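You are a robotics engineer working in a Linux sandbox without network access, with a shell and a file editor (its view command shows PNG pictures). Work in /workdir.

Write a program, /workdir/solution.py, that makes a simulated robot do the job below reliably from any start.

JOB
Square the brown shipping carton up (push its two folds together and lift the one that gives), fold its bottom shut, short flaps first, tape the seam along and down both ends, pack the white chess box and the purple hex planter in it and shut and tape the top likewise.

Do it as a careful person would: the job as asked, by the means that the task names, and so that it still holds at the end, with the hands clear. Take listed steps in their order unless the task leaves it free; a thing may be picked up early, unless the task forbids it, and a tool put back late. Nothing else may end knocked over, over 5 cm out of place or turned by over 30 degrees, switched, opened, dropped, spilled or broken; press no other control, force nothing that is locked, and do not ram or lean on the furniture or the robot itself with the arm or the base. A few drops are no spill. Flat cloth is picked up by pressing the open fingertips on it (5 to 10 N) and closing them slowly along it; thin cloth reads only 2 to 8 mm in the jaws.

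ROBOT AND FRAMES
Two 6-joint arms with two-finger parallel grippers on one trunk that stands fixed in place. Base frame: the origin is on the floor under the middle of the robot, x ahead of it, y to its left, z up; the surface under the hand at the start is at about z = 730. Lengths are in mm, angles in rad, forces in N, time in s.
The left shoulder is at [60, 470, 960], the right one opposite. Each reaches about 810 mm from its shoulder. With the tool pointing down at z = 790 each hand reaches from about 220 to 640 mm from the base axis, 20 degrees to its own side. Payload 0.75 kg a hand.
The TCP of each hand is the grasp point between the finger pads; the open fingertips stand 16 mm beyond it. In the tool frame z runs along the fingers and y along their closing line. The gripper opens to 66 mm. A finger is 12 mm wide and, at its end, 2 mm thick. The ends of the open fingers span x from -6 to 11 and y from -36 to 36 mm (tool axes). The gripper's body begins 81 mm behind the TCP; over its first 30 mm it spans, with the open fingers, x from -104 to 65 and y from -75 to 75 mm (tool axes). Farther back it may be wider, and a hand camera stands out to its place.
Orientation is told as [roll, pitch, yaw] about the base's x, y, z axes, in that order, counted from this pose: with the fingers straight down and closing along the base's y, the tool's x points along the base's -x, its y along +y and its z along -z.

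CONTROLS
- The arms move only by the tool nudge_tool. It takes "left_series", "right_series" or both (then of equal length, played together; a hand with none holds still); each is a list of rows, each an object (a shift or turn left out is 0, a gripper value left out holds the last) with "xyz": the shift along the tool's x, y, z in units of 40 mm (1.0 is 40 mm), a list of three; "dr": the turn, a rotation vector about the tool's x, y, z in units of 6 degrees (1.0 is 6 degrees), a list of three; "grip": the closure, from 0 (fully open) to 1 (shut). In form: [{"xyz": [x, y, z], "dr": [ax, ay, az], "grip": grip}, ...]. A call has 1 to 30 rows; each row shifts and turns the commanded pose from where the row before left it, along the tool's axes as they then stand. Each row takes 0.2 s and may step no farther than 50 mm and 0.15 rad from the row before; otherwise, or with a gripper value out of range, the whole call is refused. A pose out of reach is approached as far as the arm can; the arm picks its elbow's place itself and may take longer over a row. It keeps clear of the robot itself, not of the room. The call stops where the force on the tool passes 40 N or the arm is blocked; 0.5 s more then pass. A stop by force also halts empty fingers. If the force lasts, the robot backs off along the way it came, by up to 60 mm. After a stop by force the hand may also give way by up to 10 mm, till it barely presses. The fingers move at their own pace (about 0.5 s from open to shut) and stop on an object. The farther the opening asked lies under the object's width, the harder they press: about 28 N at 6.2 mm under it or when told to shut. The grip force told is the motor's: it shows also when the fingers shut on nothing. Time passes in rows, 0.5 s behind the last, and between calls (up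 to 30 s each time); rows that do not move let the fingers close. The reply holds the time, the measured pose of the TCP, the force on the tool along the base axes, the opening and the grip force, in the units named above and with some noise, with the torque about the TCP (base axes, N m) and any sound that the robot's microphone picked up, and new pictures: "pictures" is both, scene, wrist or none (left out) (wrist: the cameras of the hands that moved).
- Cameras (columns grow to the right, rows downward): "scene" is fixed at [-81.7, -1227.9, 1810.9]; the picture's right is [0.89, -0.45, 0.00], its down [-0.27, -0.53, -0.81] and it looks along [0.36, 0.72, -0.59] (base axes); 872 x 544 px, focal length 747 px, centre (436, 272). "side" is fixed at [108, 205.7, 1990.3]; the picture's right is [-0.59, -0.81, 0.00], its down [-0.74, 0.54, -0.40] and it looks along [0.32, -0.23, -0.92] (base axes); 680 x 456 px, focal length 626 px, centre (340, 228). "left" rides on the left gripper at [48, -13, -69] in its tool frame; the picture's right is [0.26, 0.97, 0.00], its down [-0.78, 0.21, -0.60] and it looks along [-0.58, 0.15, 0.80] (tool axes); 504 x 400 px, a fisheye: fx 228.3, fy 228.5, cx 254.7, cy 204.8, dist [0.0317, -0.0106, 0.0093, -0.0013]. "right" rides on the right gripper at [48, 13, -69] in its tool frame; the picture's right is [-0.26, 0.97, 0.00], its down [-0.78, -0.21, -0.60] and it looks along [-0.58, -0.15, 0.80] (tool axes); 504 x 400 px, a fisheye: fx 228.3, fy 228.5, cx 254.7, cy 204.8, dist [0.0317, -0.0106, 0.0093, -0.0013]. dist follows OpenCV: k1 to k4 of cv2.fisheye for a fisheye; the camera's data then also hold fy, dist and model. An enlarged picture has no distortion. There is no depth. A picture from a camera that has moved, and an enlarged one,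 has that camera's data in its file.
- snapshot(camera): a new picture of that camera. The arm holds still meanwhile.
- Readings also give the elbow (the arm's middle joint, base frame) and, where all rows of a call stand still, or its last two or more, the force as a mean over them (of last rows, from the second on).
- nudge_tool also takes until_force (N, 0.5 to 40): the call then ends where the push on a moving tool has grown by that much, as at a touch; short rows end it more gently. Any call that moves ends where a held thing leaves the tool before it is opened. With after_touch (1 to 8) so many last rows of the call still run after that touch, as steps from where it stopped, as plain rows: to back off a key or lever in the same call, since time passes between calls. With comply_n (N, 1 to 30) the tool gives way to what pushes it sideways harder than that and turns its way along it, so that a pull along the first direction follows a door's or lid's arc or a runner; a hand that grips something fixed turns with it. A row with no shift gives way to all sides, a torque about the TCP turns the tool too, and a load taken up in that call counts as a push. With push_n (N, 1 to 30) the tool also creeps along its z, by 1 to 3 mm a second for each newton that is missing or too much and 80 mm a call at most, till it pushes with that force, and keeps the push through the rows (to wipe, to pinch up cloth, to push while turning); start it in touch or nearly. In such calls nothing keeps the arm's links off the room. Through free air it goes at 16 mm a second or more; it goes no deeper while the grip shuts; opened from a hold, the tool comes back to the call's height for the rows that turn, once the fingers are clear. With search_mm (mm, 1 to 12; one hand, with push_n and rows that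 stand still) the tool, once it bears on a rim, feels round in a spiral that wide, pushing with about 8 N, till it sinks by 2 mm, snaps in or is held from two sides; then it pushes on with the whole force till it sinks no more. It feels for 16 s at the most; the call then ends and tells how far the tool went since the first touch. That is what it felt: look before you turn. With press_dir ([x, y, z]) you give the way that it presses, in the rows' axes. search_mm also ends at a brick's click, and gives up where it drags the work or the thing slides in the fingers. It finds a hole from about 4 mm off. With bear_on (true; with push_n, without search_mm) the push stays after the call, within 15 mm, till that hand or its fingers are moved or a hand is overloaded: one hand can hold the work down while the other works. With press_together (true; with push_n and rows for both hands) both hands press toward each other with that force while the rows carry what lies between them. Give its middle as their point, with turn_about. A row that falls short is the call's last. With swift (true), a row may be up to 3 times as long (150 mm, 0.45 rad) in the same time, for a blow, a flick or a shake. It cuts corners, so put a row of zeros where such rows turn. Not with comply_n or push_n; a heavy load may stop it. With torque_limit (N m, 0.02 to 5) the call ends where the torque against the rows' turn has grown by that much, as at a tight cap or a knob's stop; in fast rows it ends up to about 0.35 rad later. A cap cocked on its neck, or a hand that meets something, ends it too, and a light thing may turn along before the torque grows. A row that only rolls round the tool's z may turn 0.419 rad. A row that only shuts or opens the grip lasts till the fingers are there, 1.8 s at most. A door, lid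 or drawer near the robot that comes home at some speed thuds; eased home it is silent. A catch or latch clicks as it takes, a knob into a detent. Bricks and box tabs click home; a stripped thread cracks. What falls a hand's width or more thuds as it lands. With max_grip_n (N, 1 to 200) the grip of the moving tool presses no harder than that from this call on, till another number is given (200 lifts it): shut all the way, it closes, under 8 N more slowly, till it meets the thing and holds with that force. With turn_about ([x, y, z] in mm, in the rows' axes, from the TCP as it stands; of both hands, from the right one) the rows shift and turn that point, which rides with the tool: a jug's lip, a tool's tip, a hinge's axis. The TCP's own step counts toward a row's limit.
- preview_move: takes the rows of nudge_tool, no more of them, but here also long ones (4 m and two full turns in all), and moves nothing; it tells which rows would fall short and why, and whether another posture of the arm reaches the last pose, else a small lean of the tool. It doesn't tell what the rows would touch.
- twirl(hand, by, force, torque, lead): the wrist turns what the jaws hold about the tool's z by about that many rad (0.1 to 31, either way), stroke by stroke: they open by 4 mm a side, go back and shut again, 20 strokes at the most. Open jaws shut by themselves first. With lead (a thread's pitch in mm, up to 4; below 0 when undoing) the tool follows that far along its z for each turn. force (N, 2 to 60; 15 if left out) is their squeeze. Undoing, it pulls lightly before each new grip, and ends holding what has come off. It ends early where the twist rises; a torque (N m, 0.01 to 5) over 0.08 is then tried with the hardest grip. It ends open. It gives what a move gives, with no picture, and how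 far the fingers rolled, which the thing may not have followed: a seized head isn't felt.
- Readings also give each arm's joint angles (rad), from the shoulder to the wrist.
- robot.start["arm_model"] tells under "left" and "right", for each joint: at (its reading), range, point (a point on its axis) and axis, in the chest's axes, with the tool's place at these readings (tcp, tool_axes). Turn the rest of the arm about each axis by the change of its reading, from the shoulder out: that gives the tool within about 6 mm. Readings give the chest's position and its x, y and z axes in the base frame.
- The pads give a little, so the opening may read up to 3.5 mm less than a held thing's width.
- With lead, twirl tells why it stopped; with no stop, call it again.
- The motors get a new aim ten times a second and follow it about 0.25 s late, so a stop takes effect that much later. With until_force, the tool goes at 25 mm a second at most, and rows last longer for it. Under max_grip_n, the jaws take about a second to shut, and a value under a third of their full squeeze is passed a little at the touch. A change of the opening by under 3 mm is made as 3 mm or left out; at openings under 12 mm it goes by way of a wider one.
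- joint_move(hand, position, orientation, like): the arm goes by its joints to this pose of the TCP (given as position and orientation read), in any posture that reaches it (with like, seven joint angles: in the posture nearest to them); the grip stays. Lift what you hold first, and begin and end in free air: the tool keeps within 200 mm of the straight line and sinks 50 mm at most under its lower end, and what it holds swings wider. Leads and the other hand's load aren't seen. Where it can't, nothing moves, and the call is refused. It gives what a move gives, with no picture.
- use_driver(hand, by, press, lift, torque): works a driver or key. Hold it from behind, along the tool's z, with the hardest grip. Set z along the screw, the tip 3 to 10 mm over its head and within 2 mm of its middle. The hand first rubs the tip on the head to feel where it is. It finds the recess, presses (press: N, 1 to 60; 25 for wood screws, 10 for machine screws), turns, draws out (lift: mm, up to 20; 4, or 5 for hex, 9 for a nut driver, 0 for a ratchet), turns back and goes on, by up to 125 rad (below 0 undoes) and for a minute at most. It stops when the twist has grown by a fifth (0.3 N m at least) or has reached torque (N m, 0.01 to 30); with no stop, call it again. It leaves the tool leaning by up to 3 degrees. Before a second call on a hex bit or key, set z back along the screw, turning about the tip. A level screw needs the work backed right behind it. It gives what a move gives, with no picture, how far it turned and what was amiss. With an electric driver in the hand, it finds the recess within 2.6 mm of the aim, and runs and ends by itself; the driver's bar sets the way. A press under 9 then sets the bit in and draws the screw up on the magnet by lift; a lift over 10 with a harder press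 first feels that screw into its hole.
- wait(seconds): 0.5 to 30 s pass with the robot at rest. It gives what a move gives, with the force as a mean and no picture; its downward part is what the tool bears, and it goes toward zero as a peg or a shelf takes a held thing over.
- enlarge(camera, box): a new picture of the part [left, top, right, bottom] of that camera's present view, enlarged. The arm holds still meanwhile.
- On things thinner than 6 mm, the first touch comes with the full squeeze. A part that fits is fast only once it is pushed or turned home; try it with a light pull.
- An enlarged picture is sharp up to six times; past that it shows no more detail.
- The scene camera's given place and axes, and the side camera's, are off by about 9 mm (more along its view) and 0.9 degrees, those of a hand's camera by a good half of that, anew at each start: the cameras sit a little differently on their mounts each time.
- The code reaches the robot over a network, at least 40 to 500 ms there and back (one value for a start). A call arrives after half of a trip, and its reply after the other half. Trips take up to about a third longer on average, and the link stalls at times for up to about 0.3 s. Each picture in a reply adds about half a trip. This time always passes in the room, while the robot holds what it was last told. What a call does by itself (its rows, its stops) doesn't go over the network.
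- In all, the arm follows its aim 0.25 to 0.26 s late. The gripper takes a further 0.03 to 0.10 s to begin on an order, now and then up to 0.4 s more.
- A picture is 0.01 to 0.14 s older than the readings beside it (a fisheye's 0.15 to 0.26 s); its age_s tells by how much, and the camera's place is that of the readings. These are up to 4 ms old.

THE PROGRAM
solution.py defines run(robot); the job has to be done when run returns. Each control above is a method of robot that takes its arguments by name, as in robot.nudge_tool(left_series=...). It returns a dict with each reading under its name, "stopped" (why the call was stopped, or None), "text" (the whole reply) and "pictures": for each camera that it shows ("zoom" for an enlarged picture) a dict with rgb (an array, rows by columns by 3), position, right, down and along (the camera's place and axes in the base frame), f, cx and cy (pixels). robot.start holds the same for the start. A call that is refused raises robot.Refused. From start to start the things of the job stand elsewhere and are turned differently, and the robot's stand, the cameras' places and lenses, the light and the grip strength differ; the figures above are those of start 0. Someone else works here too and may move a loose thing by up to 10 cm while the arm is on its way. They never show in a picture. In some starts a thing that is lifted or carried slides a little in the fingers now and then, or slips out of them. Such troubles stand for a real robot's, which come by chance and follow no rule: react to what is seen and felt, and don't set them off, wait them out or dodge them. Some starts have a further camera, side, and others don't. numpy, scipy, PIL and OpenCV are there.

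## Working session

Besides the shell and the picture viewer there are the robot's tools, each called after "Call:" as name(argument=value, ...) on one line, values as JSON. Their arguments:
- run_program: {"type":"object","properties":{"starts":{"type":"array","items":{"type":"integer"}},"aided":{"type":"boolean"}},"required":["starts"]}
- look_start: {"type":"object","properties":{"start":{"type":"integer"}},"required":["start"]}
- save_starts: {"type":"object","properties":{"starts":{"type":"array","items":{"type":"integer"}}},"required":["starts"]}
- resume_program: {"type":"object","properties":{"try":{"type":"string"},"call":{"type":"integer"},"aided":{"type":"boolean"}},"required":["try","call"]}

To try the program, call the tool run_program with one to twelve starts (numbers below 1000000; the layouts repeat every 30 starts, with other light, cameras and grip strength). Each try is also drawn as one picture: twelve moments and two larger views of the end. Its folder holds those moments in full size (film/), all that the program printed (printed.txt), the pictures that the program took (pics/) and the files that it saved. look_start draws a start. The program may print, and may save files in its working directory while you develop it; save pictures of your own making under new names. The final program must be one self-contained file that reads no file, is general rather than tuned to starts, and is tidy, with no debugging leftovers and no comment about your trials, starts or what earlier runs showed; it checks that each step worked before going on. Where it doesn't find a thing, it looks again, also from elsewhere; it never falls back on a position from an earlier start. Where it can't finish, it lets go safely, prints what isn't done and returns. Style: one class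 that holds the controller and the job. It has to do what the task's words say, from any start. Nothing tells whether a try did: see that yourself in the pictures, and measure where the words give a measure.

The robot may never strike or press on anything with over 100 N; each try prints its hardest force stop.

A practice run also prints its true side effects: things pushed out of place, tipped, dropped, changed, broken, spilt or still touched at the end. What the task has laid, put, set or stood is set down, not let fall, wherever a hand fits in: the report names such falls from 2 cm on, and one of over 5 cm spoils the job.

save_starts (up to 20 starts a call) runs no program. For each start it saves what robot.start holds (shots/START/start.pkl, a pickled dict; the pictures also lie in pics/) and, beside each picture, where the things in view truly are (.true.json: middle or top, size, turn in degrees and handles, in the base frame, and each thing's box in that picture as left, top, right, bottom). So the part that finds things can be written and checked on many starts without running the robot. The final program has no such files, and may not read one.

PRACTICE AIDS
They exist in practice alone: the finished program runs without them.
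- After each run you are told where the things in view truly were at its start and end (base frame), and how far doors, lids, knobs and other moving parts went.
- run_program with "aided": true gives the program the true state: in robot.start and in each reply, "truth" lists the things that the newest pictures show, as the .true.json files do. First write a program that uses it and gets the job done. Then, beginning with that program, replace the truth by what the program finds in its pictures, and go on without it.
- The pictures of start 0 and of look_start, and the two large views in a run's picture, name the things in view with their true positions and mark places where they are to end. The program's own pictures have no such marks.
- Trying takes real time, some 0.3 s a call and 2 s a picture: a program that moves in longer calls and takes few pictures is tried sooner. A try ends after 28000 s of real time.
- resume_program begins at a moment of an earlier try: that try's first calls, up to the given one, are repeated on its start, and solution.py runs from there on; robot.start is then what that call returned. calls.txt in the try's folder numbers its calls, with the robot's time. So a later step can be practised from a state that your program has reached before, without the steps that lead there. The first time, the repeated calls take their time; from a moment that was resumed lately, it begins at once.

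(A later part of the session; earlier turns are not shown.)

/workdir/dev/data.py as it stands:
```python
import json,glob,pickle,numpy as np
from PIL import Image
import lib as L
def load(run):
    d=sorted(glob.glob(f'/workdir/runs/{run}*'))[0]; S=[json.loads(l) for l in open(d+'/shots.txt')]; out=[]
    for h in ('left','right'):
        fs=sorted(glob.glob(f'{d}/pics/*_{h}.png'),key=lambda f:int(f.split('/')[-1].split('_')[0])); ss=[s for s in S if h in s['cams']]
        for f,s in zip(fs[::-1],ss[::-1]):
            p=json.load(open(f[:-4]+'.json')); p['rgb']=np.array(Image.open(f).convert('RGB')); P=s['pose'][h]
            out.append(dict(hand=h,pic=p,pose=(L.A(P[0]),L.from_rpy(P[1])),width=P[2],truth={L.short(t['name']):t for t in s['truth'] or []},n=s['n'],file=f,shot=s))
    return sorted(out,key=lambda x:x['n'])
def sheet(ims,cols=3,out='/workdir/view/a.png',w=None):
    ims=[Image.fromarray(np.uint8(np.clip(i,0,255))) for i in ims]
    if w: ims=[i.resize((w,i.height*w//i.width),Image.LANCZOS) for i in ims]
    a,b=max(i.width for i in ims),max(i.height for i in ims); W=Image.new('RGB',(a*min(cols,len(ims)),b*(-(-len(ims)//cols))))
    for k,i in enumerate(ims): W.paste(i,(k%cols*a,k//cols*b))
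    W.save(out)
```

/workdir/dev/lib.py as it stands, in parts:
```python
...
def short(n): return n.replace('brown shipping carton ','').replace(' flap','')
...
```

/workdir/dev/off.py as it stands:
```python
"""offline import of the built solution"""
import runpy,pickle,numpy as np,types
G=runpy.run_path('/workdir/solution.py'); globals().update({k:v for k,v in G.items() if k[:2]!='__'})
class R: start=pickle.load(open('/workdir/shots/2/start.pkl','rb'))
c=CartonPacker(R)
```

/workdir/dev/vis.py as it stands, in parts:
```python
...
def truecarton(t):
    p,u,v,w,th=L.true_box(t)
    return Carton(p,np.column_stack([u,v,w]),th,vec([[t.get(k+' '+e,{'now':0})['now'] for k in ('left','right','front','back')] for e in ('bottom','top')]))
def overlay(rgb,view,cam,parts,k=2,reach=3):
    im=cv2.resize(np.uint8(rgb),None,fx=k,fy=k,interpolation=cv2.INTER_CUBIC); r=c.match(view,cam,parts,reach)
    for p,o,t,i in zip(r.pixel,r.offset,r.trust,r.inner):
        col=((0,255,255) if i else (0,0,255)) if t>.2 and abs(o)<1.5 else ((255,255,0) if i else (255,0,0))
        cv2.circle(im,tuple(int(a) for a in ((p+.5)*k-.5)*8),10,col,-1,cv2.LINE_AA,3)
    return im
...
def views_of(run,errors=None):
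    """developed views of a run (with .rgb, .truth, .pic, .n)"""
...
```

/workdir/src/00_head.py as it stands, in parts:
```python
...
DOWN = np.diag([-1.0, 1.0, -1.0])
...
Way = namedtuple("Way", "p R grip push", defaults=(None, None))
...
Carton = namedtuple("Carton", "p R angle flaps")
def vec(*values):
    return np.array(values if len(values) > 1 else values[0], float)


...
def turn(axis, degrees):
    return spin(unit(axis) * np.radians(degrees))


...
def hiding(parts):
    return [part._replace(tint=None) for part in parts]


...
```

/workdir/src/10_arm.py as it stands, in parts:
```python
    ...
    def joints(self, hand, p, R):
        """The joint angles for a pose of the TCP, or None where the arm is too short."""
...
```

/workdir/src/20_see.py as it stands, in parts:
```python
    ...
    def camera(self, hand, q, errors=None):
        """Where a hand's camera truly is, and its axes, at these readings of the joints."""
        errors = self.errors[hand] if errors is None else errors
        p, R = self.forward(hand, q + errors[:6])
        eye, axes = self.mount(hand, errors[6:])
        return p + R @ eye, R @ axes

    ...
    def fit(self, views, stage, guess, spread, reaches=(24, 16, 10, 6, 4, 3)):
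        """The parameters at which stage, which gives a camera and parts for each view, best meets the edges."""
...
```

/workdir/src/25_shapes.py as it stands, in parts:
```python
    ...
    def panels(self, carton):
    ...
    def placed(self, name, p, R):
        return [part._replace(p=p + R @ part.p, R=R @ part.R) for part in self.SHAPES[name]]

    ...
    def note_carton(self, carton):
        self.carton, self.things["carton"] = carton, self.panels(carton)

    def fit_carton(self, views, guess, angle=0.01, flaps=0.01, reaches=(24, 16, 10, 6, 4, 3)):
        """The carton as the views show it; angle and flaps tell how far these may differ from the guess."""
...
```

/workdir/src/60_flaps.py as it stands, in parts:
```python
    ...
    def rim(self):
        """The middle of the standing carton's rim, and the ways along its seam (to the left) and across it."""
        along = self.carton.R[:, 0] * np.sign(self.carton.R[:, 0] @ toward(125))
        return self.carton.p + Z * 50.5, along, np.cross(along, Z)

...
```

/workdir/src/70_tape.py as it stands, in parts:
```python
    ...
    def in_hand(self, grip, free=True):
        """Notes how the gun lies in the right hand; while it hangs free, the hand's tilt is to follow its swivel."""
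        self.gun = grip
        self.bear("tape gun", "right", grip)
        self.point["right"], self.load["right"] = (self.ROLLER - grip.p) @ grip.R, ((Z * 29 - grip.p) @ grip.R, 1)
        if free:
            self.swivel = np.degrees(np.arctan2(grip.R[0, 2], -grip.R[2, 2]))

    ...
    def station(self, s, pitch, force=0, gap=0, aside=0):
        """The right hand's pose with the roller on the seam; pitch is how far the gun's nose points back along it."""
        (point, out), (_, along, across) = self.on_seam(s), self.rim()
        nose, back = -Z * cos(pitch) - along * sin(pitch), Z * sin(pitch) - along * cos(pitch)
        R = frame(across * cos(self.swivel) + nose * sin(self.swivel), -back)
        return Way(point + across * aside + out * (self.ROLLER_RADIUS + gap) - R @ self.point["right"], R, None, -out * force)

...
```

```bash
cd /workdir && tools/s 087 11 "step3" 200 | grep -v "flap [0-9]" | cut -c1-150 | tail -32; echo; tools/s 087 22 "step7" 200 | grep -v "flap [0-9]" | cut -c1-150 | tail -42
```

```text
  carton 0.87/355 at(356,-106,852) az-37 w87 (91,92,44,43) err(-3,2,1) 0.2 true w87 B[93 97 43 44]
[201 358.2] held w87 B[93 96 89 91] c(363,-110,851) |l p(307,-71,923) lag(5,-1,-2) w30 |r p(328,-471,1050) lag(2,1,0) w66
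  carton 0.91/239 at(357,-109,852) az-37 w88 (91,92,88,88) err(-2,-1,1) 0.7 true w87 B[93 99 89 91]
  carton 0.90/234 at(357,-108,852) az-37 w88 (91,92,86,88) err(-2,-1,0) 0.6 true w87 B[93 99 89 91] (5 fits)
  carton 0.84/265 at(357,-108,852) az-37 w88 (91,92,33,90) err(-2,-1,0) 0.7 true w87 B[93 99 89 91] (5 fits)
  carton 0.80/551 at(366,-110,853) az-36 w88 (91,92,88,88) err(-2,0,1) 0.1 true w87 B[93 97 52 53]
   tape [-1.  -0.  -0.   0.1  0.4  0.7  0.6  0.7  0.5  0.5  0.8  0.7  0.7  0.5  0.2  0.   0.  -0. ]
  carton 0.80/266 at(365,-111,852) az-36 w87 (91,92,88,88) err(-3,-2,1) 0.7 true w87 B[93 97 52 53]
  carton 0.85/320 at(365,-111,852) az-36 w87 (91,92,76,88) err(-3,-1,1) 0.7 true w87 B[93 97 52 53] (5 fits)
  carton 0.88/335 at(365,-111,852) az-36 w87 (91,92,52,89) err(-3,-1,1) 0.7 true w87 B[93 97 52 53] (5 fits)
  carton 0.89/377 at(365,-111,852) az-36 w87 (91,92,74,52) err(-3,-2,0) 0.7 true w87 B[93 97 52 53] (5 fits)
[228 405.4] ==== folded (real 356)
  carton 0.82/385 at(365,-108,852) az-36 w88 (91,92,50,52) err(-3,2,1) 0.8 true w87 B[93 97 52 53]
[242 431.5] held w87 B[93 101 89 91] T[0 -0 4 -2] c(368,-114,851) |l p(309,-71,923) lag(12,-4,-2) w28 |r p(330,-471,1054) lag(0,1,-4) w66
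  carton 0.93/276 at(363,-110,851) az-37 w87 (91,92,88,88) err(-1,0,0) 0.6 true w87 B[93 101 89 91] T[0 -0 3 -2]
  carton 0.93/276 at(363,-110,851) az-37 w87 (91,92,88,88) err(-1,0,0) 0.6 true w87 B[93 101 89 91] T[0 -0 3 -2] (5 fits)
  carton 0.93/274 at(363,-110,851) az-37 w87 (91,92,88,89) err(-1,0,0) 0.6 true w87 B[93 101 89 91] T[0 -0 3 -2] (5 fits)
  locate tape  True at(609,-664) err(5,3) 1
  locate tape  True at(608,-664) err(4,3) 1
  gun 0.64/79 p(-84,-28,26) tilt54 err(3,5,-1) rot(-2,0,0) lag(8,-2,6)
[264 468.5] ==== gun (real 405)
rn(along, 35) @ ready.R), 25)
    ~~~~~~~~~~~^^^^^^^^^^^^^^^^^^^^^^^^^^^^^^^^^^^^^^^^^^^^^^^^^^^^^^^^^^^^^^^^^^^^^^^^^^^^^^
  File "solution.py", line 440, in travel
    ways = [Way(*self.forward(hand, q), way.grip) for q in self.route(hand, way)]
                                                           ~~~~~~~~~~^^^^^^^^^^^
  File "solution.py", line 406, in route
    raise Unfinished(f"the {hand} hand can't reach {way.p.round()}")
RuntimeError: the right hand can't reach [ 572. -412. 1009.]
   carton 0.93/274 at(363,-110,851) az-37 w87 (91,92,88,89) err(-1,0,0) 0.6 true w87 B[93 101 89 91] T[0 -0 3 -2]
    left hand out of reach, approached as far as the arm can: row 1 (row 1: the arm can't take that pose from this posture; short by 0.0 mm and 0.122 
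[276 492.8] end (real 424)

  carton 0.98/302 at(365,-118,783) az-40 w87 (90,90,90,90)(94,92,94,44) err(0,1,0) -0.9 true w87 B[91 93 90 90] T[97 96 39 46] (5 fits)
[593 1030.7] ==== folded (real 884)
  carton 0.94/332 at(364,-118,782) az-40 w87 (90,90,90,90)(94,92,39,44) err(-1,1,0) -0.3 true w87 B[91 93 90 90] T[97 96 39 46]
[607 1056.0] held w87 B[90 92 90 90] T[98 96 91 90] c(361,-112,782) |l p(319,-72,853) lag(2,-10,-2) w30 |r p(328,-471,1048) lag(2,2,2) w66
  carton 0.90/201 at(364,-116,783) az-40 w87 (90,90,90,90)(94,92,88,88) err(1,2,1) -1.1 true w87 B[90 92 90 90] T[101 96 91 90]
  carton 0.93/204 at(364,-116,783) az-40 w87 (90,90,90,90)(94,92,87,88) err(1,2,1) -1.1 true w87 B[90 92 90 90] T[101 96 91 90] (5 fits)
  carton 0.86/194 at(364,-116,783) az-40 w87 (90,90,90,90)(94,92,87,90) err(1,2,1) -1.0 true w87 B[90 92 90 90] T[101 96 91 90] (5 fits)
  locate tape  True at(703,-504) err(-6,-5) -0
  locate tape  True at(703,-504) err(-6,-5) -0
  gun 0.82/76 p(-83,-27,31) tilt30 err(-3,-6,-2) rot(0,0,0) lag(8,-7,14)
[628 1089.1] ==== gun (real 941)
  gun 0.79/72 p(-82,-26,31) tilt24 err(5,4,1) rot(0,-1,-1) lag(-1,-4,2)
  gun 0.67/65 p(-82,-28,32) tilt25 err(-1,8,-4) rot(-2,-2,-1) lag(-3,-1,3)
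  carton 0.71/32 at(364,-118,781) az-40 w87 (90,90,90,90)(94,92,87,90) err(1,0,-1) -0.9 true w87 B[90 ? 90 90] T[102 96 91 90]
touch rol(-124,-5,-48) err(-4,4,-5) lag(9,-1,4) tr(-1,-2,2) F1.2 g-55 c(1,0) T[102 96 91 90] t25 R0
-157 rol(-123,-3,-50) err(-4,2,-7) lag(8,1,4) tr(-5,-1,5) F3.6 g-55 c(1,0) T[102 96 91 90] t25 R1
-157 rol(-123,-3,-49) err(-4,1,-9) lag(7,2,4) tr(-6,0,7) F3.1 g-54 c(1,0) T[102 96 91 90] t25 R1
-157 rol(-123,-5,-44) err(-4,1,-9) lag(8,1,2) tr(-6,1,8) F2.5 g-53 c(1,0) T[102 96 91 90] t25 R1
-142 rol(-123,-6,-26) err(-4,3,-9) lag(8,1,-1) tr(-8,1,7) F3.4 g-53 c(1,0) T[102 96 91 90] t25 R2
-125 rol(-123,-10,-13) err(-4,6,-9) lag(8,2,2) tr(-10,3,8) F3.2 g-52 c(1,0) T[102 96 91 90] t25 R3
  gun 0.79/78 p(-83,-27,32) tilt24 err(1,6,2) rot(-1,1,-1) lag(0,1,7)
  carton 0.76/34 at(364,-118,781) az-40 w87 (90,90,90,90)(94,92,87,90) err(1,0,-1) -0.8 true w87 B[90 ? 90 90] T[102 96 91 90]
touch rol(-100,0,13) err(-6,-2,-1) lag(1,1,-4) tr(1,7,8) g10 c(1,0) T[102 96 91 90] t24 R0
-103 rol(-101,2,11) err(-6,-3,-1) lag(5,-2,-2) tr(3,6,8) g10 c(1,0) T[102 96 91 90] t24 R1
-103 rol(-101,1,11) err(-7,-1,-1) lag(5,-3,-2) tr(6,5,8) g10 c(1,0) T[104 96 91 90] t23 R1
-103 rol(-101,2,11) err(-7,-2,-1) lag(4,-2,-2) tr(8,4,8) g10 c(1,0) T[104 96 91 90] t23 R1
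-86 rol(-80,2,12) err(-6,-3,-1) lag(-1,1,-2) tr(8,4,8) g11 c(1,0) T[106 96 91 90] t24 R2
-68 rol(-63,-2,12) err(-5,-1,-1) lag(0,1,-3) tr(8,5,8) g11 c(1,0) T[107 96 91 90] t23 R3
-50 rol(-43,-2,12) err(-5,-2,-1) lag(-3,3,-3) tr(6,7,8) g10 c(1,0) T[108 96 91 90] t23 R4
in(s + creep, stations[-1] + 5), pitch, force * harder, aside, idle)
  File "solution.py", line 1413, in roll
    if not self.move(right=way, step=5):
           ~~~~~~~~~^^^^^^^^^^^^^^^^^^^
  File "solution.py", line 308, in move
    planned = {h: self.aims(h, poses[h]) for h in routes}
                  ~~~~~~~~~^^^^^^^^^^^^^
  File "solution.py", line 299, in aims
    raise Unfinished(f"the {hand} hand can't reach {way.p.round()}")
RuntimeError: the right hand can't reach [ 397. -146. 1035.]
   carton 0.76/34 at(364,-118,781) az-40 w87 (90,90,90,90)(94,92,87,90) err(1,0,-1) -0.8 true w87 B[90 ? 90 90] T[102 96 91 90]
    heard: snap t=1169.3
[696 1192.0] end (real 1080)
```

```bash
cd /workdir && for s in 1 3 5 19 22 11; do echo "== $s: $(tools/s 087 $s | grep -E '^  gun ' | sed 's/.*tilt\([0-9]*\).*/\1/' | tr '\n' ' ')"; done; cat dev/vis.py | head -60; cat dev/ed.py
```

```text
== 1: 51 52 52 52 52 
== 3: 40 40 40 40 40 39 40 40 41 39 
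== 5: 45 52 52 52 53 37 38 38 38 37 37 38 37 38 39 39 38 
== 19: 39 40 40 41 40 40 40 51 51 51 51 51 
== 22: 28 29 30 30 28 27 27 27 30 24 25 24 
== 11: 54 
exec(open('/workdir/dev/off.py').read())
import sys; sys.path.insert(0,'/workdir/dev')
from data import load,sheet
import lib as L
np.set_printoptions(precision=2, suppress=True, linewidth=200)
def readcam(p): return vec(p['position']),Rotation.from_matrix(np.column_stack([p[k] for k in ('right','down','along')])).as_matrix()
def truecarton(t):
    p,u,v,w,th=L.true_box(t)
    return Carton(p,np.column_stack([u,v,w]),th,vec([[t.get(k+' '+e,{'now':0})['now'] for k in ('left','right','front','back')] for e in ('bottom','top')]))
def overlay(rgb,view,cam,parts,k=2,reach=3):
    im=cv2.resize(np.uint8(rgb),None,fx=k,fy=k,interpolation=cv2.INTER_CUBIC); r=c.match(view,cam,parts,reach)
    for p,o,t,i in zip(r.pixel,r.offset,r.trust,r.inner):
        col=((0,255,255) if i else (0,0,255)) if t>.2 and abs(o)<1.5 else ((255,255,0) if i else (255,0,0))
        cv2.circle(im,tuple(int(a) for a in ((p+.5)*k-.5)*8),10,col,-1,cv2.LINE_AA,3)
    return im
TRUTH=pickle.load(open('/workdir/dev/truths.pkl','rb'))
def views_of(run,errors=None):
    """developed views of a run (with .rgb, .truth, .pic, .n)"""
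    out=[]
    for d in load(run):
        h=d['hand']; sh=d['shot']; q=vec(sh['q'][h]) if 'q' in sh else c.joints(h,*d['pose'])
        c.reading[h+'_joint angles']=np.insert(q,2,0); c.reading[h+'_width']=d['width']
        if errors or 'errors' in sh: c.errors={k:vec(v) for k,v in (errors or sh['errors']).items()}
        v=c.develop(h,d['pic']); v.rgb=d['pic']['rgb']; v.truth=d['truth']; v.pic=d['pic']; v.n=d['n']; v.shot=sh; out.append(v)
    return out
def sub(p,*pairs):
    s=open(p).read()
    for a,b in zip(pairs[::2],pairs[1::2]):
        assert a in s,(p,a[:60]); s=s.replace(a,b)
    open(p,'w').write(s)
def between(p,a,b,new):
    s=open(p).read(); i=s.index(a); j=s.index(b,i) if b else len(s); open(p,'w').write(s[:i]+new+s[j:])
```

```bash
cd /workdir && cat dev/off.py && tools/build && cat > /tmp/reach.py <<'E'
exec(open('/workdir/dev/vis.py').read())
def setup(x,y,az,top,sw):
    R=turn(Z,az)@turn(X,90 if top else -90)
    c.note_carton(Carton(vec(x,y,782 if top else 852),R,90.,np.zeros((2,4))))
    c.in_hand(Way(vec(-83,-27,28),turn(Y,-sw)@DOWN@turn(Z,180)))
def ways():
    W={}
    ready=c.station(-125,-45,0,70); _,along,across=c.rim()
    W['ready']=[Way(ready.p+Z*10-across*120,turn(along,35)@ready.R)]
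    W['hov']=[c.station(-125,-45,0,60)]
    for k,(st,p,f) in zip('abc',c.STRETCHES): W[k]=[c.station(s,p,0,g) for s in st for g in (0,22)]
    W['end']=[c.station(s,p,0,g) for s,p,g in ((156,50,0),(156,24,0),(109,35,40),(100,25,70))]
    return W
def mar(ws):
    Q=[c.joints('right',w.p,w.R) for w in ws]
    if any(q is None for q in Q): return ' far '
    Q=vec(Q); m=np.r_[(Q-c.JOINT_LOW).min(0),(c.JOINT_HIGH-Q).min(0),Q[:,4].min()-.15,Q[:,2].min()-.4]
    return f"{m.min():.2f}{'abcdefABCDEFsr'[m.argmin()]}"
if __name__=='__main__':
  for top in (0,1):
    for x,y in ((350,-125),(365,-108),(335,-140),(370,-150)):
        print('top' if top else 'bottom',x,y)
        for sw in (24,32,40,47,54):
            setup(x,y,-42,top,sw); print('  ',sw,' '.join(f'{k}:{mar(w)}' for k,w in ways().items()))
E
python /tmp/reach.py
```

```text
"""offline import of the built solution"""
import runpy,pickle,numpy as np,types
G=runpy.run_path('/workdir/solution.py'); globals().update({k:v for k,v in G.items() if k[:2]!='__'})
class R: start=pickle.load(open('/workdir/shots/2/start.pkl','rb'))
c=CartonPacker(R)
1724 solution.py
bottom 350 -125
   24 ready:0.82E hov:0.72B a:0.62B b:0.01s c:0.63B end:0.63s
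   32 ready:0.66E hov:0.68B a:0.58B b:0.22s c:0.58B end:0.69s
   40 ready:0.49E hov:0.62B a:0.53B b:0.44s c:0.51B end:0.75B
   47 ready:0.34E hov:0.55B a:0.48B b:0.61s c:0.44B end:0.69B
   54 ready:0.17E hov:0.47B a:0.41B b:0.79s c:0.35B end:0.63B
bottom 365 -108
   24 ready:0.83E hov:0.68B a:0.59B b:0.00s c:0.60B end:0.60s
   32 ready:0.66E hov:0.63B a:0.54B b:0.22s c:0.54B end:0.66s
   40 ready:0.49E hov:0.57B a:0.49B b:0.44s c:0.46B end:0.70B
   47 ready:0.32E hov:0.49B a:0.43B b:0.62s c:0.38B end:0.64B
   54 ready:0.13E hov:0.34r a:0.35B b:0.80s c:0.25r end:0.57B
bottom 335 -140
   24 ready:0.81E hov:0.76B a:0.65B b:0.01s c:0.66B end:0.67s
   32 ready:0.65E hov:0.72B a:0.62B b:0.23s c:0.61B end:0.72s
   40 ready:0.50E hov:0.67B a:0.57B b:0.44s c:0.55B end:0.79B
   47 ready:0.35E hov:0.61B a:0.52B b:0.61s c:0.48B end:0.74B
   54 ready:0.20E hov:0.53B a:0.46B b:0.78s c:0.40B end:0.66E
bottom 370 -150
   24 ready:0.76E hov:0.65B a:0.56B b:0.01s c:0.71B end:0.58s
   32 ready:0.59E hov:0.60B a:0.52B b:0.23s c:0.66B end:0.63s
   40 ready:0.41E hov:0.53B a:0.46B b:0.44s c:0.61B end:0.73s
   47 ready:0.24E hov:0.45B a:0.39B b:0.61s c:0.55B end:0.78B
   54 ready:0.02E hov:0.23r a:0.30B b:0.79s c:0.47B end:0.72B
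top 350 -125
   24 ready:0.83B hov:0.60B a:0.46B b:-0.13s c:0.49B end:0.63s
   32 ready:0.76B hov:0.57B a:0.44B b:-0.02s c:0.45B end:0.64s
   40 ready:0.66E hov:0.53B a:0.40B b:0.20s c:0.40B end:0.64B
   47 ready:0.52E hov:0.48B a:0.36B b:0.38s c:0.33B end:0.60B
   54 ready:0.37E hov:0.41B a:0.30B b:0.56s c:0.26B end:0.55B
top 365 -108
   24 ready:0.80B hov:0.56B a:0.43B b:-0.13s c:0.46B end:0.60s
   32 ready:0.72B hov:0.53B a:0.41B b:-0.01s c:0.41B end:0.61s
   40 ready:0.64B hov:0.48B a:0.36B b:0.20s c:0.35B end:0.60B
   47 ready:0.50E hov:0.43B a:0.31B b:0.39s c:0.28B end:0.55B
   54 ready:0.34E hov:0.35B a:0.24B b:0.57s c:0.19B end:0.49B
top 335 -140
   24 ready:0.86B hov:0.63B a:0.49B b:-0.14s c:0.52B end:0.67s
   32 ready:0.80B hov:0.61B a:0.47B b:-0.02s c:0.48B end:0.67s
   40 ready:0.67E hov:0.57B a:0.44B b:0.20s c:0.43B end:0.67B
   47 ready:0.53E hov:0.52B a:0.40B b:0.38s c:0.37B end:0.64B
   54 ready:0.39E hov:0.47B a:0.35B b:0.55s c:0.31B end:0.59B
top 370 -150
   24 ready:0.75B hov:0.53B a:0.41B b:-0.13s c:0.56B end:0.57s
   32 ready:0.68B hov:0.50B a:0.38B b:-0.02s c:0.53B end:0.58s
   40 ready:0.59E hov:0.45B a:0.33B b:0.20s c:0.48B end:0.63s
   47 ready:0.43E hov:0.39B a:0.28B b:0.38s c:0.43B end:0.68B
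   54 ready:0.26E hov:0.30B a:0.21B b:0.56s c:0.37B end:0.63B
```

```bash
cd /workdir && tools/s 087 13 "step2" 200 | cut -c1-150 | head -40; for s in 1 3 5 9 11 19 22; do echo "== $s"; tools/s 087 $s "step3" | grep -E "folded [0-3]" | sed 's/|l.*|r/|r/' | cut -c1-130; done
```

```text
[156 293.1] ==== step2 (real 270)
[161 301.8] pinched w90 B[0 0 0 -2] T[-0 0 3 0] c(404,-61,811) |l p(447,208,876) lag(1,-2,-3) w0 |r p(362,-55,889) lag(-3,-2,-3) w4
[163 309.0] raised w88 B[0 0 0 -1] c(349,-120,865) |l p(447,208,877) lag(1,-2,-3) w0 |r p(397,-70,921) lag(0,-1,6) w3
  carton 0.72/381 at(350,-121,853) az-41 w88  err(1,1,1) 0.6 true w88
[172 324.3] ==== step3 (real 293)
[176 337.4] folded 0 w87 B[172 0 0 -0] T[-0 0 -0 3] c(363,-120,857) |l p(447,208,877) lag(1,-2,-4) w0 |r p(282,-53,899) lag(-5,0,-6) w5
  carton 0.76/384 at(356,-121,852) az-40 w87 (88,0,0,0) err(0,0,1) 0.2 true w87 B[110 0 0 -0]
   flap 0 [(8, 32), (22, 36), (47, 86), (63, 91), (105, 126)]
  carton 0.76/399 at(356,-121,852) az-40 w87 (105,0,0,0) err(0,0,1) 0.4 true w87 B[110 0 0 -0] (5 fits)
[190 365.8] folded 1 w87 B[95 172 0 -0] c(349,-105,855) |l p(447,209,877) lag(1,-3,-4) w0 |r p(431,-178,897) lag(5,-4,-4) w5
  carton 0.81/351 at(353,-116,853) az-41 w87 (105,88,0,0) err(-1,1,2) -0.1 true w87 B[95 96 0 -0]
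   flap 1 [(6, 10), (33, 49), (37, 61), (65, 79), (91, 138)]
  carton 0.81/353 at(353,-116,853) az-41 w87 (105,91,0,0) err(0,1,2) -0.1 true w87 B[95 96 0 -0] (5 fits)
[205 395.5] folded 2 w87 B[95 95 58 -0] T[-0 0 -6 5] c(369,-82,851) |l p(448,209,878) lag(1,-3,-5) w0 |r p(318,-142,944) lag(-8,5,-13) w65
  carton 0.83/250 at(372,-78,853) az-41 w88 (105,91,43,0) err(1,0,2) 0.1 true w87 B[95 95 28 -0]
   flap 2 [(27, 201), (27, 200), (27, 200), (72, 129), (85, 112)]
  carton 0.81/272 at(372,-77,853) az-41 w88 (105,91,85,0) err(1,0,2) -0.0 true w87 B[95 95 28 -0] (5 fits)
[217 424.0] folded 2 w87 B[95 95 29 -0] c(400,-6,851) |l p(448,209,878) lag(1,-3,-5) w0 |r p(334,-102,920) lag(-6,5,11) w66
  carton 0.73/220 at(400,-10,852) az-32 w87 (105,91,43,0) err(1,0,1) -0.3 true w87 B[95 95 28 -0]
   flap 2 [(26, 105), (27, 106), (27, 101), (64, 65), (67, 71)]
  carton 0.73/245 at(400,-10,852) az-32 w87 (105,91,67,0) err(1,0,1) -0.4 true w87 B[95 95 28 -0] (5 fits)
2, 18, 0, 7)])
                     ^^^^^^^^^^^^^^^^^^^^^^^^^^^^^^^^^^^^^^^^^^^^^^^^^^^^^^^^^^^^^^^^^^^^^^^^^^^^^^^
  File "solution.py", line 1286, in fold
    ways = self.choose("right", [(abs(skew) / 3, [way(*step, side, skew) for step in path])
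                                 for side in (1, -1) for skew in skews])
  File "solution.py", line 210, in choose
    raise Unfinished(f"the {hand} hand has no posture for the next move")
RuntimeError: the right hand has no posture for the next move
   carton 0.73/245 at(400,-10,852) az-32 w87 (105,91,67,0) err(1,0,1) -0.4 true w87 B[95 95 28 -0]
[231 450.9] end (real 377)
== 1
[153 298.7] folded 0 w88 B[172 0 0 -1] c(364,-127,851) |r p(285,-56,901) lag(-8,-1,-9) w4
[166 325.8] folded 1 w87 B[97 172 0 -1] c(353,-117,857) |r p(440,-186,895) lag(0,-3,-3) w6
[178 352.9] folded 2 w87 B[97 96 87 -1] T[0 -0 -6 6] c(370,-104,851) |r p(319,-151,930) lag(-6,7,-1) w65
[189 380.4] folded 3 w87 B[97 96 44 90] T[0 -0 6 -2] c(361,-111,851) |r p(398,-63,930) lag(0,0,-1) w65
== 3
[211 436.4] folded 0 w88 B[172 0 1 -1] c(359,-129,851) |r p(281,-56,899) lag(-8,0,-7) w4
[223 462.4] folded 1 w87 B[95 172 1 -1] c(346,-119,857) |r p(435,-182,894) lag(2,-3,-3) w5
[237 491.4] folded 2 w87 B[95 95 82 -1] T[-0 0 -5 6] c(368,-108,851) |r p(319,-149,932) lag(-10,6,-5) w66
[251 520.5] folded 3 w87 B[95 95 42 83] T[-0 0 5 -3] c(362,-112,851) |r p(398,-55,933) lag(0,-4,-5) w65
[588 1094.1] folded 0 w87 B[93 95 90 90] T[172 -0 0 0] c(361,-130,783) |r p(283,-56,828) lag(-3,-5,-7) w4
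[600 1119.5] folded 1 w87 B[92 93 90 90] T[96 172 0 0] c(357,-121,783) |r p(437,-188,824) lag(0,-2,-3) w6
[614 1148.5] folded 3 w87 B[92 92 90 90] T[96 96 0 90] c(370,-110,783) |r p(332,-159,860) lag(-6,3,-1) w65
[628 1177.5] folded 2 w87 B[92 92 90 90] T[96 96 80 46] c(366,-117,783) |r p(408,-61,865) lag(-10,0,-7) w65
== 5
[164 268.8] folded 0 w88 B[172 0 0 -1] T[0 0 -1 3] c(365,-123,851) |r p(288,-55,904) lag(-11,-1,-10) w4
[179 292.8] folded 1 w87 B[92 172 0 -1] T[0 0 -0 3] c(355,-113,854) |r p(438,-185,900) lag(1,-6,-7) w5
[191 315.3] folded 2 w87 B[92 92 84 -1] T[0 0 -6 6] c(370,-98,851) |r p(319,-149,932) lag(-7,7,-1) w65
[205 339.0] folded 3 w87 B[92 92 41 84] T[0 0 6 -2] c(360,-103,851) |r p(400,-63,934) lag(0,4,-3) w65
[518 760.7] folded 0 w87 B[90 92 90 90] T[172 -0 0 -1] c(361,-120,782) |r p(281,-55,827) lag(-1,-3,-4) w5
[530 781.7] folded 1 w87 B[90 91 90 90] T[91 172 0 -1] c(358,-115,782) |r p(439,-188,827) lag(-5,1,-4) w6
[544 804.3] folded 3 w87 B[90 91 90 90] T[91 92 0 88] c(370,-107,782) |r p(335,-161,863) lag(-4,-2,-2) w65
[556 824.6] folded 2 w87 B[90 91 90 90] T[91 92 90 43] c(364,-114,782) |r p(406,-69,860) lag(0,-2,0) w65
== 9
[163 282.2] folded 0 w88 B[172 -0 0 -0] c(357,-127,851) |r p(284,-50,903) lag(-6,-4,-12) w4
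[175 303.6] folded 1 w87 B[93 172 0 -0] c(350,-119,856) |r p(437,-184,897) lag(0,-3,-5) w6
[188 329.4] folded 2 w87 B[93 94 87 -0] T[0 -0 -5 7] c(367,-106,851) |r p(319,-149,930) lag(-5,7,0) w66
[201 352.8] folded 3 w87 B[93 92 43 90] T[0 -0 6 -3] c(357,-111,851) |r p(396,-59,930) lag(0,1,-1) w65
== 11
[145 253.7] folded 0 w88 B[172 -0 0 -1] c(370,-130,851) |r p(288,-56,899) lag(-10,0,-7) w5
[157 276.9] folded 1 w87 B[93 172 0 -1] c(359,-117,858) |r p(438,-182,897) lag(2,-6,-5) w5
[169 300.9] folded 2 w87 B[93 97 88 -1] T[0 -0 -5 7] c(374,-106,851) |r p(319,-149,930) lag(-7,8,0) w65
[180 325.0] folded 3 w87 B[93 97 43 89] T[0 -0 8 -2] c(365,-107,851) |r p(392,-54,930) lag(1,-2,0) w65
== 19
[166 282.9] folded 0 w87 B[172 -0 -1 -1] c(371,-126,856) |r p(285,-56,898) lag(-6,1,-5) w5
[178 304.7] folded 1 w87 B[93 172 -1 -1] c(360,-113,855) |r p(435,-186,897) lag(1,-3,-4) w5
[191 329.7] folded 2 w87 B[93 92 90 -1] T[0 0 -4 7] c(379,-106,851) |r p(322,-149,930) lag(-7,7,1) w65
[203 351.3] folded 3 w87 B[93 92 44 90] T[0 0 2 -3] c(369,-111,851) |r p(406,-67,930) lag(-1,0,0) w65
[503 784.8] folded 0 w87 B[92 93 90 90] T[172 0 0 -1] c(359,-129,782) |r p(276,-58,826) lag(-1,-3,-3) w5
[516 807.3] folded 1 w87 B[91 90 90 90] T[90 172 0 -1] c(357,-127,782) |r p(431,-197,823) lag(-3,3,0) w6
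[530 830.8] folded 3 w87 B[91 90 90 90] T[90 93 0 89] c(370,-117,782) |r p(327,-171,862) lag(-1,-1,-1) w65
[542 851.6] folded 2 w87 B[91 90 90 90] T[90 93 90 44] c(362,-125,782) |r p(406,-84,861) lag(-1,-3,-1) w65
== 22
[184 337.4] folded 0 w87 B[172 0 0 -1] c(362,-121,858) |r p(284,-57,898) lag(-4,1,-5) w5
[202 370.0] folded 1 w87 B[93 172 0 -1] c(345,-102,853) |r p(432,-174,897) lag(4,-9,-4) w5
[217 401.5] folded 2 w87 B[92 95 83 -1] T[-0 0 -5 6] c(363,-86,851) |r p(316,-136,934) lag(-10,4,-4) w65
[231 427.6] folded 3 w87 B[92 95 42 81] T[-0 0 4 -3] c(356,-90,851) |r p(397,-43,938) lag(-2,-4,-8) w65
[544 938.7] folded 0 w87 B[92 95 90 90] T[172 0 0 -0] c(364,-116,782) |r p(286,-52,830) lag(-7,-4,-8) w4
[557 965.1] folded 1 w87 B[91 94 90 90] T[97 172 0 -0] c(360,-110,782) |r p(444,-184,825) lag(-3,-1,-3) w6
[572 994.2] folded 3 w87 B[91 94 90 90] T[97 96 0 90] c(373,-98,782) |r p(335,-152,862) lag(-4,-1,-2) w65
[586 1020.0] folded 2 w87 B[91 94 90 90] T[97 96 79 46] c(366,-106,782) |r p(413,-63,870) lag(-2,0,-10) w65
```

```bash
cd /workdir && tools/s 087 1 "step5" 30 | cut -c1-170; for s in 3 5 19 22; do tools/s 087 $s "step5" | grep -E "^packed|^held| left [cp]" | cut -c1-120; done
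```

```text
[521 987.3] ==== step5 (real 953)
  locate chess True at(295,200) err(-1,0) 1
  locate chess True at(295,199) err(0,-1) 0
[535 1006.0] lifted chess(100,-183,69) yaw42 tilt0 tcp(68,-155,94) lag(2,-6,-1) w51 c(0,2) w87 B[97 97 90 90]
  carton 0.51/49 at(369,7,781) az-128 w88 (90,90,90,90) err(-5,3,-1) 2.4 true w87 B[97 97 90 90]
held 0.7391304347826086 17 [ 2.36 -0.7   1.36  0.3   0.82 -1.14]
[541 1016.4] above chess(-1,-11,226) yaw-86 tilt17 tcp(1,20,262) lag(0,0,0) w50 c(0,6) w87 B[97 97 90 90]
[544 1021.0] in chess(-3,-1,111) yaw-88 tilt17 tcp(-2,31,147) lag(0,0,1) w50 c(3,1) w87 B[97 97 90 90]
[546 1023.5] low chess(-3,-1,52) yaw-89 tilt17 tcp(-2,32,89) lag(0,-1,-1) w50 c(3,1) w87 B[97 97 90 90]
[548 1025.5] down chess(-2,-1,40) yaw-89 tilt18 tcp(-1,31,77) lag(-1,0,-1) w50 c(3,1) w87 B[97 97 90 90]
[550 1027.3] open chess(-2,4,23) yaw-89 tilt0 tcp(-1,31,77) lag(-1,0,-1) w66 c(3,1) w87 B[97 97 90 90]
[552 1030.0] left chess(-2,4,23) yaw-89 tilt0 tcp(-2,32,206) lag(0,-2,0) w66 c(3,1) w87 B[97 97 90 90]
  carton 0.80/108 at(368,8,781) az-128 w88 (90,90,90,90) err(-3,-1,-1) -0.4 true w87 B[97 97 90 90]
packed 0.5178571428571429 29 [-4.99 -3.43 -0.07  1.11]
  carton 0.80/235 at(368,9,781) az-128 w88 (90,90,90,90) err(-3,0,-1) 0.1 true w87 B[97 97 90 90]
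packed 0.3416666666666667 41 [3.52 7.8  0.24 2.18]
  carton 0.77/335 at(369,9,780) az-128 w88 (90,90,90,90) err(-2,1,-2) 0.0 true w87 B[97 97 90 90]
packed 0.532608695652174 98 [-0.05  2.26  6.89  0.87]
Traceback (most recent call last):
  File "solution.py", line 1754, in run
    step()
    ~~~~^^
  File "solution.py", line 1686, in pack_things
    self.pack(name, floor)
    ~~~~~~~~~^^^^^^^^^^^^^
  File "solution.py", line 1679, in pack
    raise Unfinished(f"the {name} isn't where it was put")
RuntimeError: the chess box isn't where it was put
   carton 0.77/335 at(369,9,780) az-128 w88 (90,90,90,90) err(-2,1,-2) 0.0 true w87 B[97 97 90 90]
[568 1054.0] end (real 1006)
held 0.8181818181818182 27 [ 0.72  0.52  1.8   0.36 -0.38 -0.84]
[525 971.5] left chess(0,8,23) yaw-90 tilt1 tcp(1,31,202) lag(0,-5,3) w66 c(-2,6) w87 B[95 96 90 90]
packed 0.8148148148148148 44 [-3.79 -1.46  0.39 -1.81]
held 1.0 36 [ 0.32  0.2  -1.4   0.44  0.76  0.99]
[554 1023.0] left plant(3,37,63) yaw59 tilt1 tcp(4,32,209) lag(-2,-1,2) w66 c(-2,1) w87 B[95 96 90 90]
packed 0.7666666666666667 23 [ 1.23 -2.    1.39 -0.67]
held 0.6666666666666666 14 [ 1.27 -0.31  1.6  -0.46  0.35 -1.18]
[450 662.1] left chess(-2,7,23) yaw-89 tilt0 tcp(5,37,203) lag(0,-4,3) w66 c(-5,-1) w87 B[91 92 90 90]
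packed 0.509090909090909 28 [-5.3  -2.11 -0.67  1.29]
packed 0.6083333333333333 73 [-3.43  0.99 -0.89 -1.07]
held 1.0 35 [-0.42 -0.5   0.32 -1.11  0.63 -0.53]
[489 706.2] left plant(2,39,63) yaw62 tilt0 tcp(6,36,210) lag(0,-4,4) w66 c(-6,1) w87 B[91 92 90 90]
packed 1.0 30 [ 0.55 -1.21  2.17 -0.01]
held 0.6857142857142857 24 [ 1.55  0.64  2.15 -0.08 -0.67 -1.27]
[436 682.5] left chess(2,7,23) yaw-90 tilt0 tcp(4,29,202) lag(-1,0,4) w66 c(-3,2) w87 B[93 94 90 90]
packed 0.5714285714285714 32 [-1.67 -1.25  0.35 -5.58]
held 0.8108108108108109 30 [ 0.13  0.38  0.67 -0.24  1.69  0.9 ]
[471 726.0] left plant(0,37,63) yaw58 tilt0 tcp(1,33,208) lag(1,-3,6) w66 c(-3,2) w87 B[93 94 90 90]
packed 0.8333333333333334 25 [ 1.03 -2.01  1.3   0.84]
held 0.7058823529411765 24 [-0.35  0.77 -2.47  0.83  0.6   0.19]
[473 814.0] left chess(-2,9,23) yaw89 tilt0 tcp(-5,36,201) lag(3,-4,3) w66 c(0,0) w87 B[92 98 90 90]
packed 0.5490196078431373 28 [-1.1  -1.19  1.4  -4.34]
packed 0.6236559139784946 58 [-0.8  -0.31  1.63 -0.32]
held 0.9473684210526315 36 [ 0.15  1.29 -0.49  0.31 -0.64  0.89]
[513 872.4] left plant(-1,44,63) yaw-60 tilt0 tcp(-3,37,208) lag(1,-5,5) w66 c(1,0) w87 B[92 98 90 90]
packed 0.8928571428571429 25 [ 0.04 -0.81  0.94  1.11]
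```

```bash
cd /workdir && tools/s 087 5 "step7" | grep -A32 "==== gun" | head -48 | cut -c1-150
```

```text
[598 884.4] ==== gun (real 809)
  gun 0.86/79 p(-81,-26,36) tilt38 err(2,0,0) rot(0,-1,0) lag(-1,-2,3)
  gun 0.79/73 p(-81,-26,35) tilt38 err(0,4,-5) rot(0,-2,-1) lag(-2,-2,-2)
  carton 0.83/39 at(360,-123,783) az-42 w88 (90,90,90,90)(91,89,86,90) err(4,3,1) -1.2 true w87 B[90 ? 90 90] T[91 91 90 89]
touch rol(-124,-6,-48) err(-2,5,-4) lag(7,2,4) tr(-9,-4,-1) F0.3 g-57 c(1,-4) T[91 91 90 89] t38 R0
-157 rol(-124,-7,-49) err(-1,5,-3) lag(5,3,4) tr(-10,-2,1) F2.7 g-56 c(1,-4) T[91 91 90 89] t38 R1
-157 rol(-123,-7,-48) err(-2,5,-3) lag(5,3,3) tr(-11,0,3) F3.0 g-56 c(1,-4) T[91 91 90 89] t38 R1
-157 rol(-123,-1,-47) err(-2,1,-3) lag(5,2,2) tr(-13,1,4) F2.9 g-56 c(1,-4) T[91 91 90 89] t38 R1
-142 rol(-122,-5,-28) err(-2,5,-5) lag(5,3,0) tr(-13,2,4) F2.4 g-57 c(1,-4) T[91 91 90 89] t38 R2
-125 rol(-122,0,-12) err(-2,2,-3) lag(6,0,1) tr(-13,2,4) F2.2 g-56 c(1,-4) T[91 91 90 89] t38 R2
-122 rol(-122,0,-7) err(-2,4,-3) lag(6,-2,-2) tr(-12,1,4) F2.2 g-56 c(1,-4) T[91 91 90 89] t38 R2
-120 rol(-118,-5,2) err(-2,6,-2) lag(2,0,-10) tr(-10,2,-3) F2.3 g-57 c(1,-4) T[91 91 90 89] t38 R3
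  gun 0.85/79 p(-82,-27,37) tilt38 err(2,5,-2) rot(-1,0,-1) lag(0,1,6)
  carton 0.81/38 at(360,-123,783) az-42 w88 (90,90,90,90)(91,89,86,90) err(4,3,1) -1.2 true w87 B[90 ? 90 90] T[91 91 90 89]
touch rol(-94,-3,13) err(-5,4,-1) lag(-4,1,-2) tr(4,8,8) g10 c(1,-5) T[91 91 90 89] t38 R0
-103 rol(-94,-2,12) err(-5,4,-2) lag(-2,0,0) tr(3,8,8) g9 c(1,-5) T[97 92 91 90] t37 R0
-103 rol(-96,2,12) err(-4,3,-1) lag(-4,-2,-1) tr(0,7,8) g10 c(1,-5) T[98 92 91 90] t37 R0
-100 rol(-96,2,12) err(-5,4,-2) lag(-1,-3,-1) tr(0,5,8) g10 c(1,-5) T[99 92 91 90] t37 R0
-98 rol(-93,-2,12) err(-5,3,-2) lag(-1,2,-1) tr(-1,6,8) g9 c(1,-5) T[100 93 91 90] t37 R0
-96 rol(-93,-4,12) err(-5,3,-2) lag(1,3,-1) tr(0,8,8) g10 c(1,-5) T[100 93 91 90] t37 R0
-95 rol(-94,-3,12) err(-4,3,-2) lag(2,3,0) tr(1,10,8) g10 c(1,-5) T[100 93 91 90] t37 R0
  gun 0.87/80 p(-82,-27,37) tilt37 err(2,7,-5) rot(-2,0,-1) lag(0,1,3)
  carton 0.85/40 at(360,-123,783) az-42 w88 (90,90,90,90)(91,89,86,90) err(4,3,1) -1.1 true w87 B[90 ? 90 90] T[100 93 91 90]
touch rol(-99,1,19) err(-7,4,-1) lag(-3,-3,-8) tr(4,10,13) g9 c(1,-5) T[100 93 91 90] t37 R0
-108 rol(-101,-1,11) err(-5,3,-1) lag(-2,0,0) tr(2,11,13) g9 c(1,-5) T[100 93 91 90] t37 R0
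-108 rol(-102,1,11) err(-4,2,-1) lag(-3,0,-1) tr(1,11,13) g10 c(1,-5) T[100 93 91 90] t37 R0
-105 rol(-101,1,11) err(-5,2,-1) lag(0,0,0) tr(0,11,13) g9 c(1,-5) T[100 93 91 90] t37 R0
-103 rol(-103,1,11) err(-3,3,-1) lag(2,-1,0) tr(2,10,13) g10 c(1,-5) T[100 93 91 90] t37 R0
-101 rol(-99,-1,11) err(-7,3,-1) lag(4,1,-1) tr(4,11,13) g9 c(1,-5) T[100 93 91 90] t37 R0
-100 rol(-102,-1,12) err(-3,3,-1) lag(4,1,-1) tr(7,12,13) g11 c(1,-5) T[100 93 91 90] t37 R0
  gun 0.87/80 p(-82,-27,37) tilt37 err(1,5,-2) rot(-1,0,-1) lag(0,0,4)
  carton 0.87/40 at(360,-123,783) az-42 w88 (90,90,90,90)(91,89,86,90) err(4,3,1) -1.1 true w87 B[90 ? 90 90] T[100 93 91 90]
touch rol(-98,7,12) err(-6,3,-2) lag(-1,0,-1) tr(0,10,6) g9 c(1,-5) T[100 93 91 90] t37 R0
--
[819 1139.6] ==== gun (real 1135)
  gun 0.85/72 p(-82,-26,32) tilt38 err(3,3,-4) rot(-1,-1,-1) lag(2,-3,2)
  gun 0.80/67 p(-82,-26,31) tilt39 err(0,4,-5) rot(0,-2,-1) lag(0,-3,-1)
  carton 0.83/35 at(361,-130,782) az-42 w88 (90,90,90,90)(91,89,82,86) err(4,3,0) -1.4 true w88 B[90 ? 90 90] T[97 93 91 90]
touch rol(-123,-3,-42) err(-2,2,-3) lag(6,1,-3) tr(-5,-4,7) F0.6 g-57 c(2,-4) T[97 93 91 90] t39 R0
-157 rol(-123,-5,-43) err(-3,4,-3) lag(6,1,-5) tr(-6,-3,4) F3.2 g-56 c(2,-4) T[98 93 91 90] t39 R1
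-157 rol(-123,-5,-43) err(-3,4,-3) lag(6,1,-4) tr(-8,-2,2) F3.3 g-56 c(2,-4) T[98 93 91 90] t39 R1
-157 rol(-123,-5,-43) err(-2,4,-3) lag(5,2,-3) tr(-9,-2,0) F3.1 g-56 c(2,-4) T[98 93 91 90] t39 R1
-142 rol(-124,-6,-39) err(-2,5,-2) lag(4,4,3) tr(-10,1,2) F3.1 g-55 c(1,-4) T[98 93 91 90] t39 R2
-125 rol(-124,-6,-15) err(-2,4,-3) lag(6,3,1) tr(-10,2,3) F2.9 g-55 c(1,-4) T[98 93 91 90] t39 R3
  gun 0.79/68 p(-83,-27,33) tilt39 err(2,3,-2) rot(-1,0,0) lag(2,3,6)
  carton 0.80/34 at(361,-131,783) az-42 w88 (90,90,90,90)(91,89,82,86) err(4,2,0) -1.3 true w88 B[90 ? 90 90] T[98 93 91 90]
touch rol(-105,-1,15) err(-4,4,-1) lag(4,-2,-4) tr(0,12,9) g11 c(2,-4) T[98 93 91 90] t39 R0
-103 rol(-103,3,11) err(-6,1,-1) lag(4,-3,0) tr(2,10,9) g10 c(2,-4) T[98 94 91 90] t39 R1
```

```bash
cd /workdir && cat > /tmp/pk.py <<'E'
exec(open('/workdir/dev/vis.py').read())
ims=[]
for run,ns in (('087_start1',range(553,566)),('087_start5',range(451,457))):
    V=[v for v in views_of(run) if v.n in ns and v.hand=='left']
    for v in V[:3 if run[-1]=='1' else 1]:
        t={L.short(x['name']):x for x in v.truth}; K=truecarton(t); c.errors={k:vec(x) for k,x in v.shot['errors'].items()}
        K=c.fit_carton([v],K).carton
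        b=t['white chess box']; tc=truecarton(t); p=vec(b['centre'])+K.p-tc.p-Z*18.5
        far=vec(K.R[:,2]); 
        best=None
        for yaw in (0,180):
            def stage(x): return [(c.camera(v.hand,v.q),c.placed('chess box',p+x[:3],turn(Z,b['yaw']+yaw+x[3]))+hiding(c.panels(K)))]
            f=c.fit([v],stage,np.zeros(4),vec(3,3,1,2),(5,3)); print(run,v.n,yaw,round(f.share,2),f.count,f.x)
            if best is None or f.share>best[0]: best=(f.share,stage(f.x)[0])
        ims.append(overlay(v.rgb,v,*best[1])[120:620,250:800])
cv2.imwrite('/workdir/view/a.png',cv2.cvtColor(np.vstack([np.hstack(ims[:2]),np.hstack(ims[2:4])]),cv2.COLOR_RGB2BGR))
E
python /tmp/pk.py
```

```text
Traceback (most recent call last):
  File "/tmp/pk.py", line 6, in <module>
    t={L.short(x['name']):x for x in v.truth}; K=truecarton(t); c.errors={k:vec(x) for k,x in v.shot['errors'].items()}
               ~^^^^^^^^
TypeError: string indices must be integers, not 'str'
```

View /workdir/view/a.png

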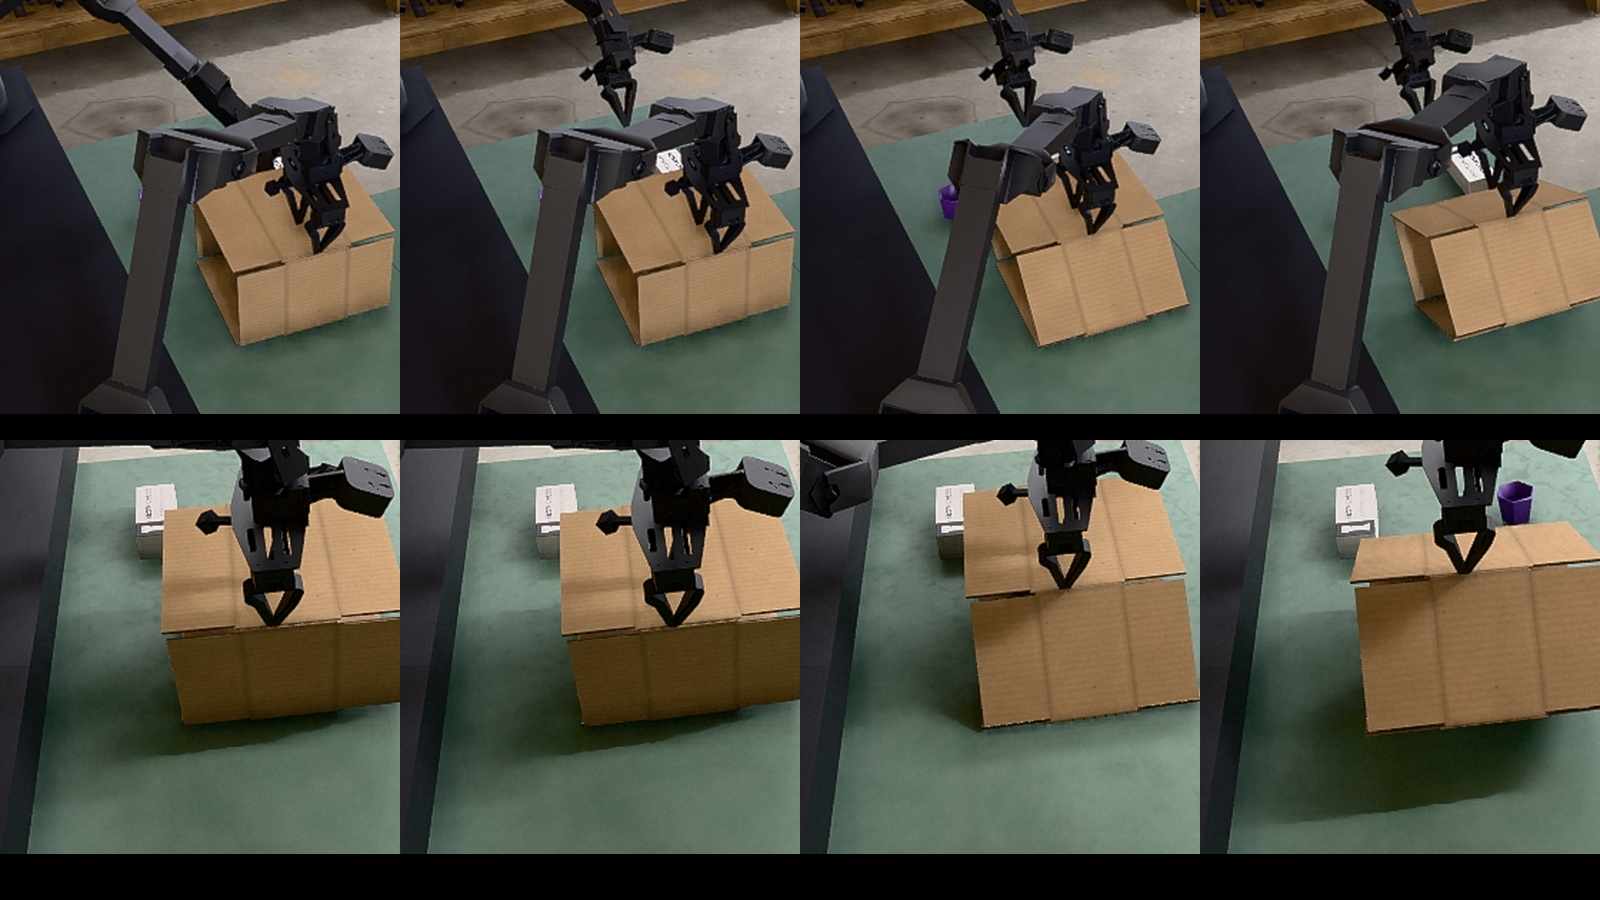

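```bash
cd /workdir && sed -i "s/t={L.short(x\['name'\]):x for x in v.truth}; K=truecarton(t)/t=v.truth; K=truecarton(t)/" /tmp/pk.py && python /tmp/pk.py
```

```text
087_start1 556 0 0.54 30 [-1.32 -3.75  0.03  1.1 ]
087_start1 556 180 0.43 24 [-1.08 -3.97  0.02  1.18]
087_start1 559 0 0.48 31 [ 1.41 -0.61 -0.03  0.2 ]
087_start1 559 180 0.38 24 [-0.13  0.6   0.06  0.21]
087_start1 562 0 0.72 46 [3.6  3.36 0.16 0.47]
087_start1 562 180 0.62 40 [4.3  3.07 0.22 0.43]
087_start5 454 0 0.54 30 [-0.78 -2.95 -0.1   0.25]
087_start5 454 180 0.38 21 [-0.96 -2.72  0.    0.2 ]
```

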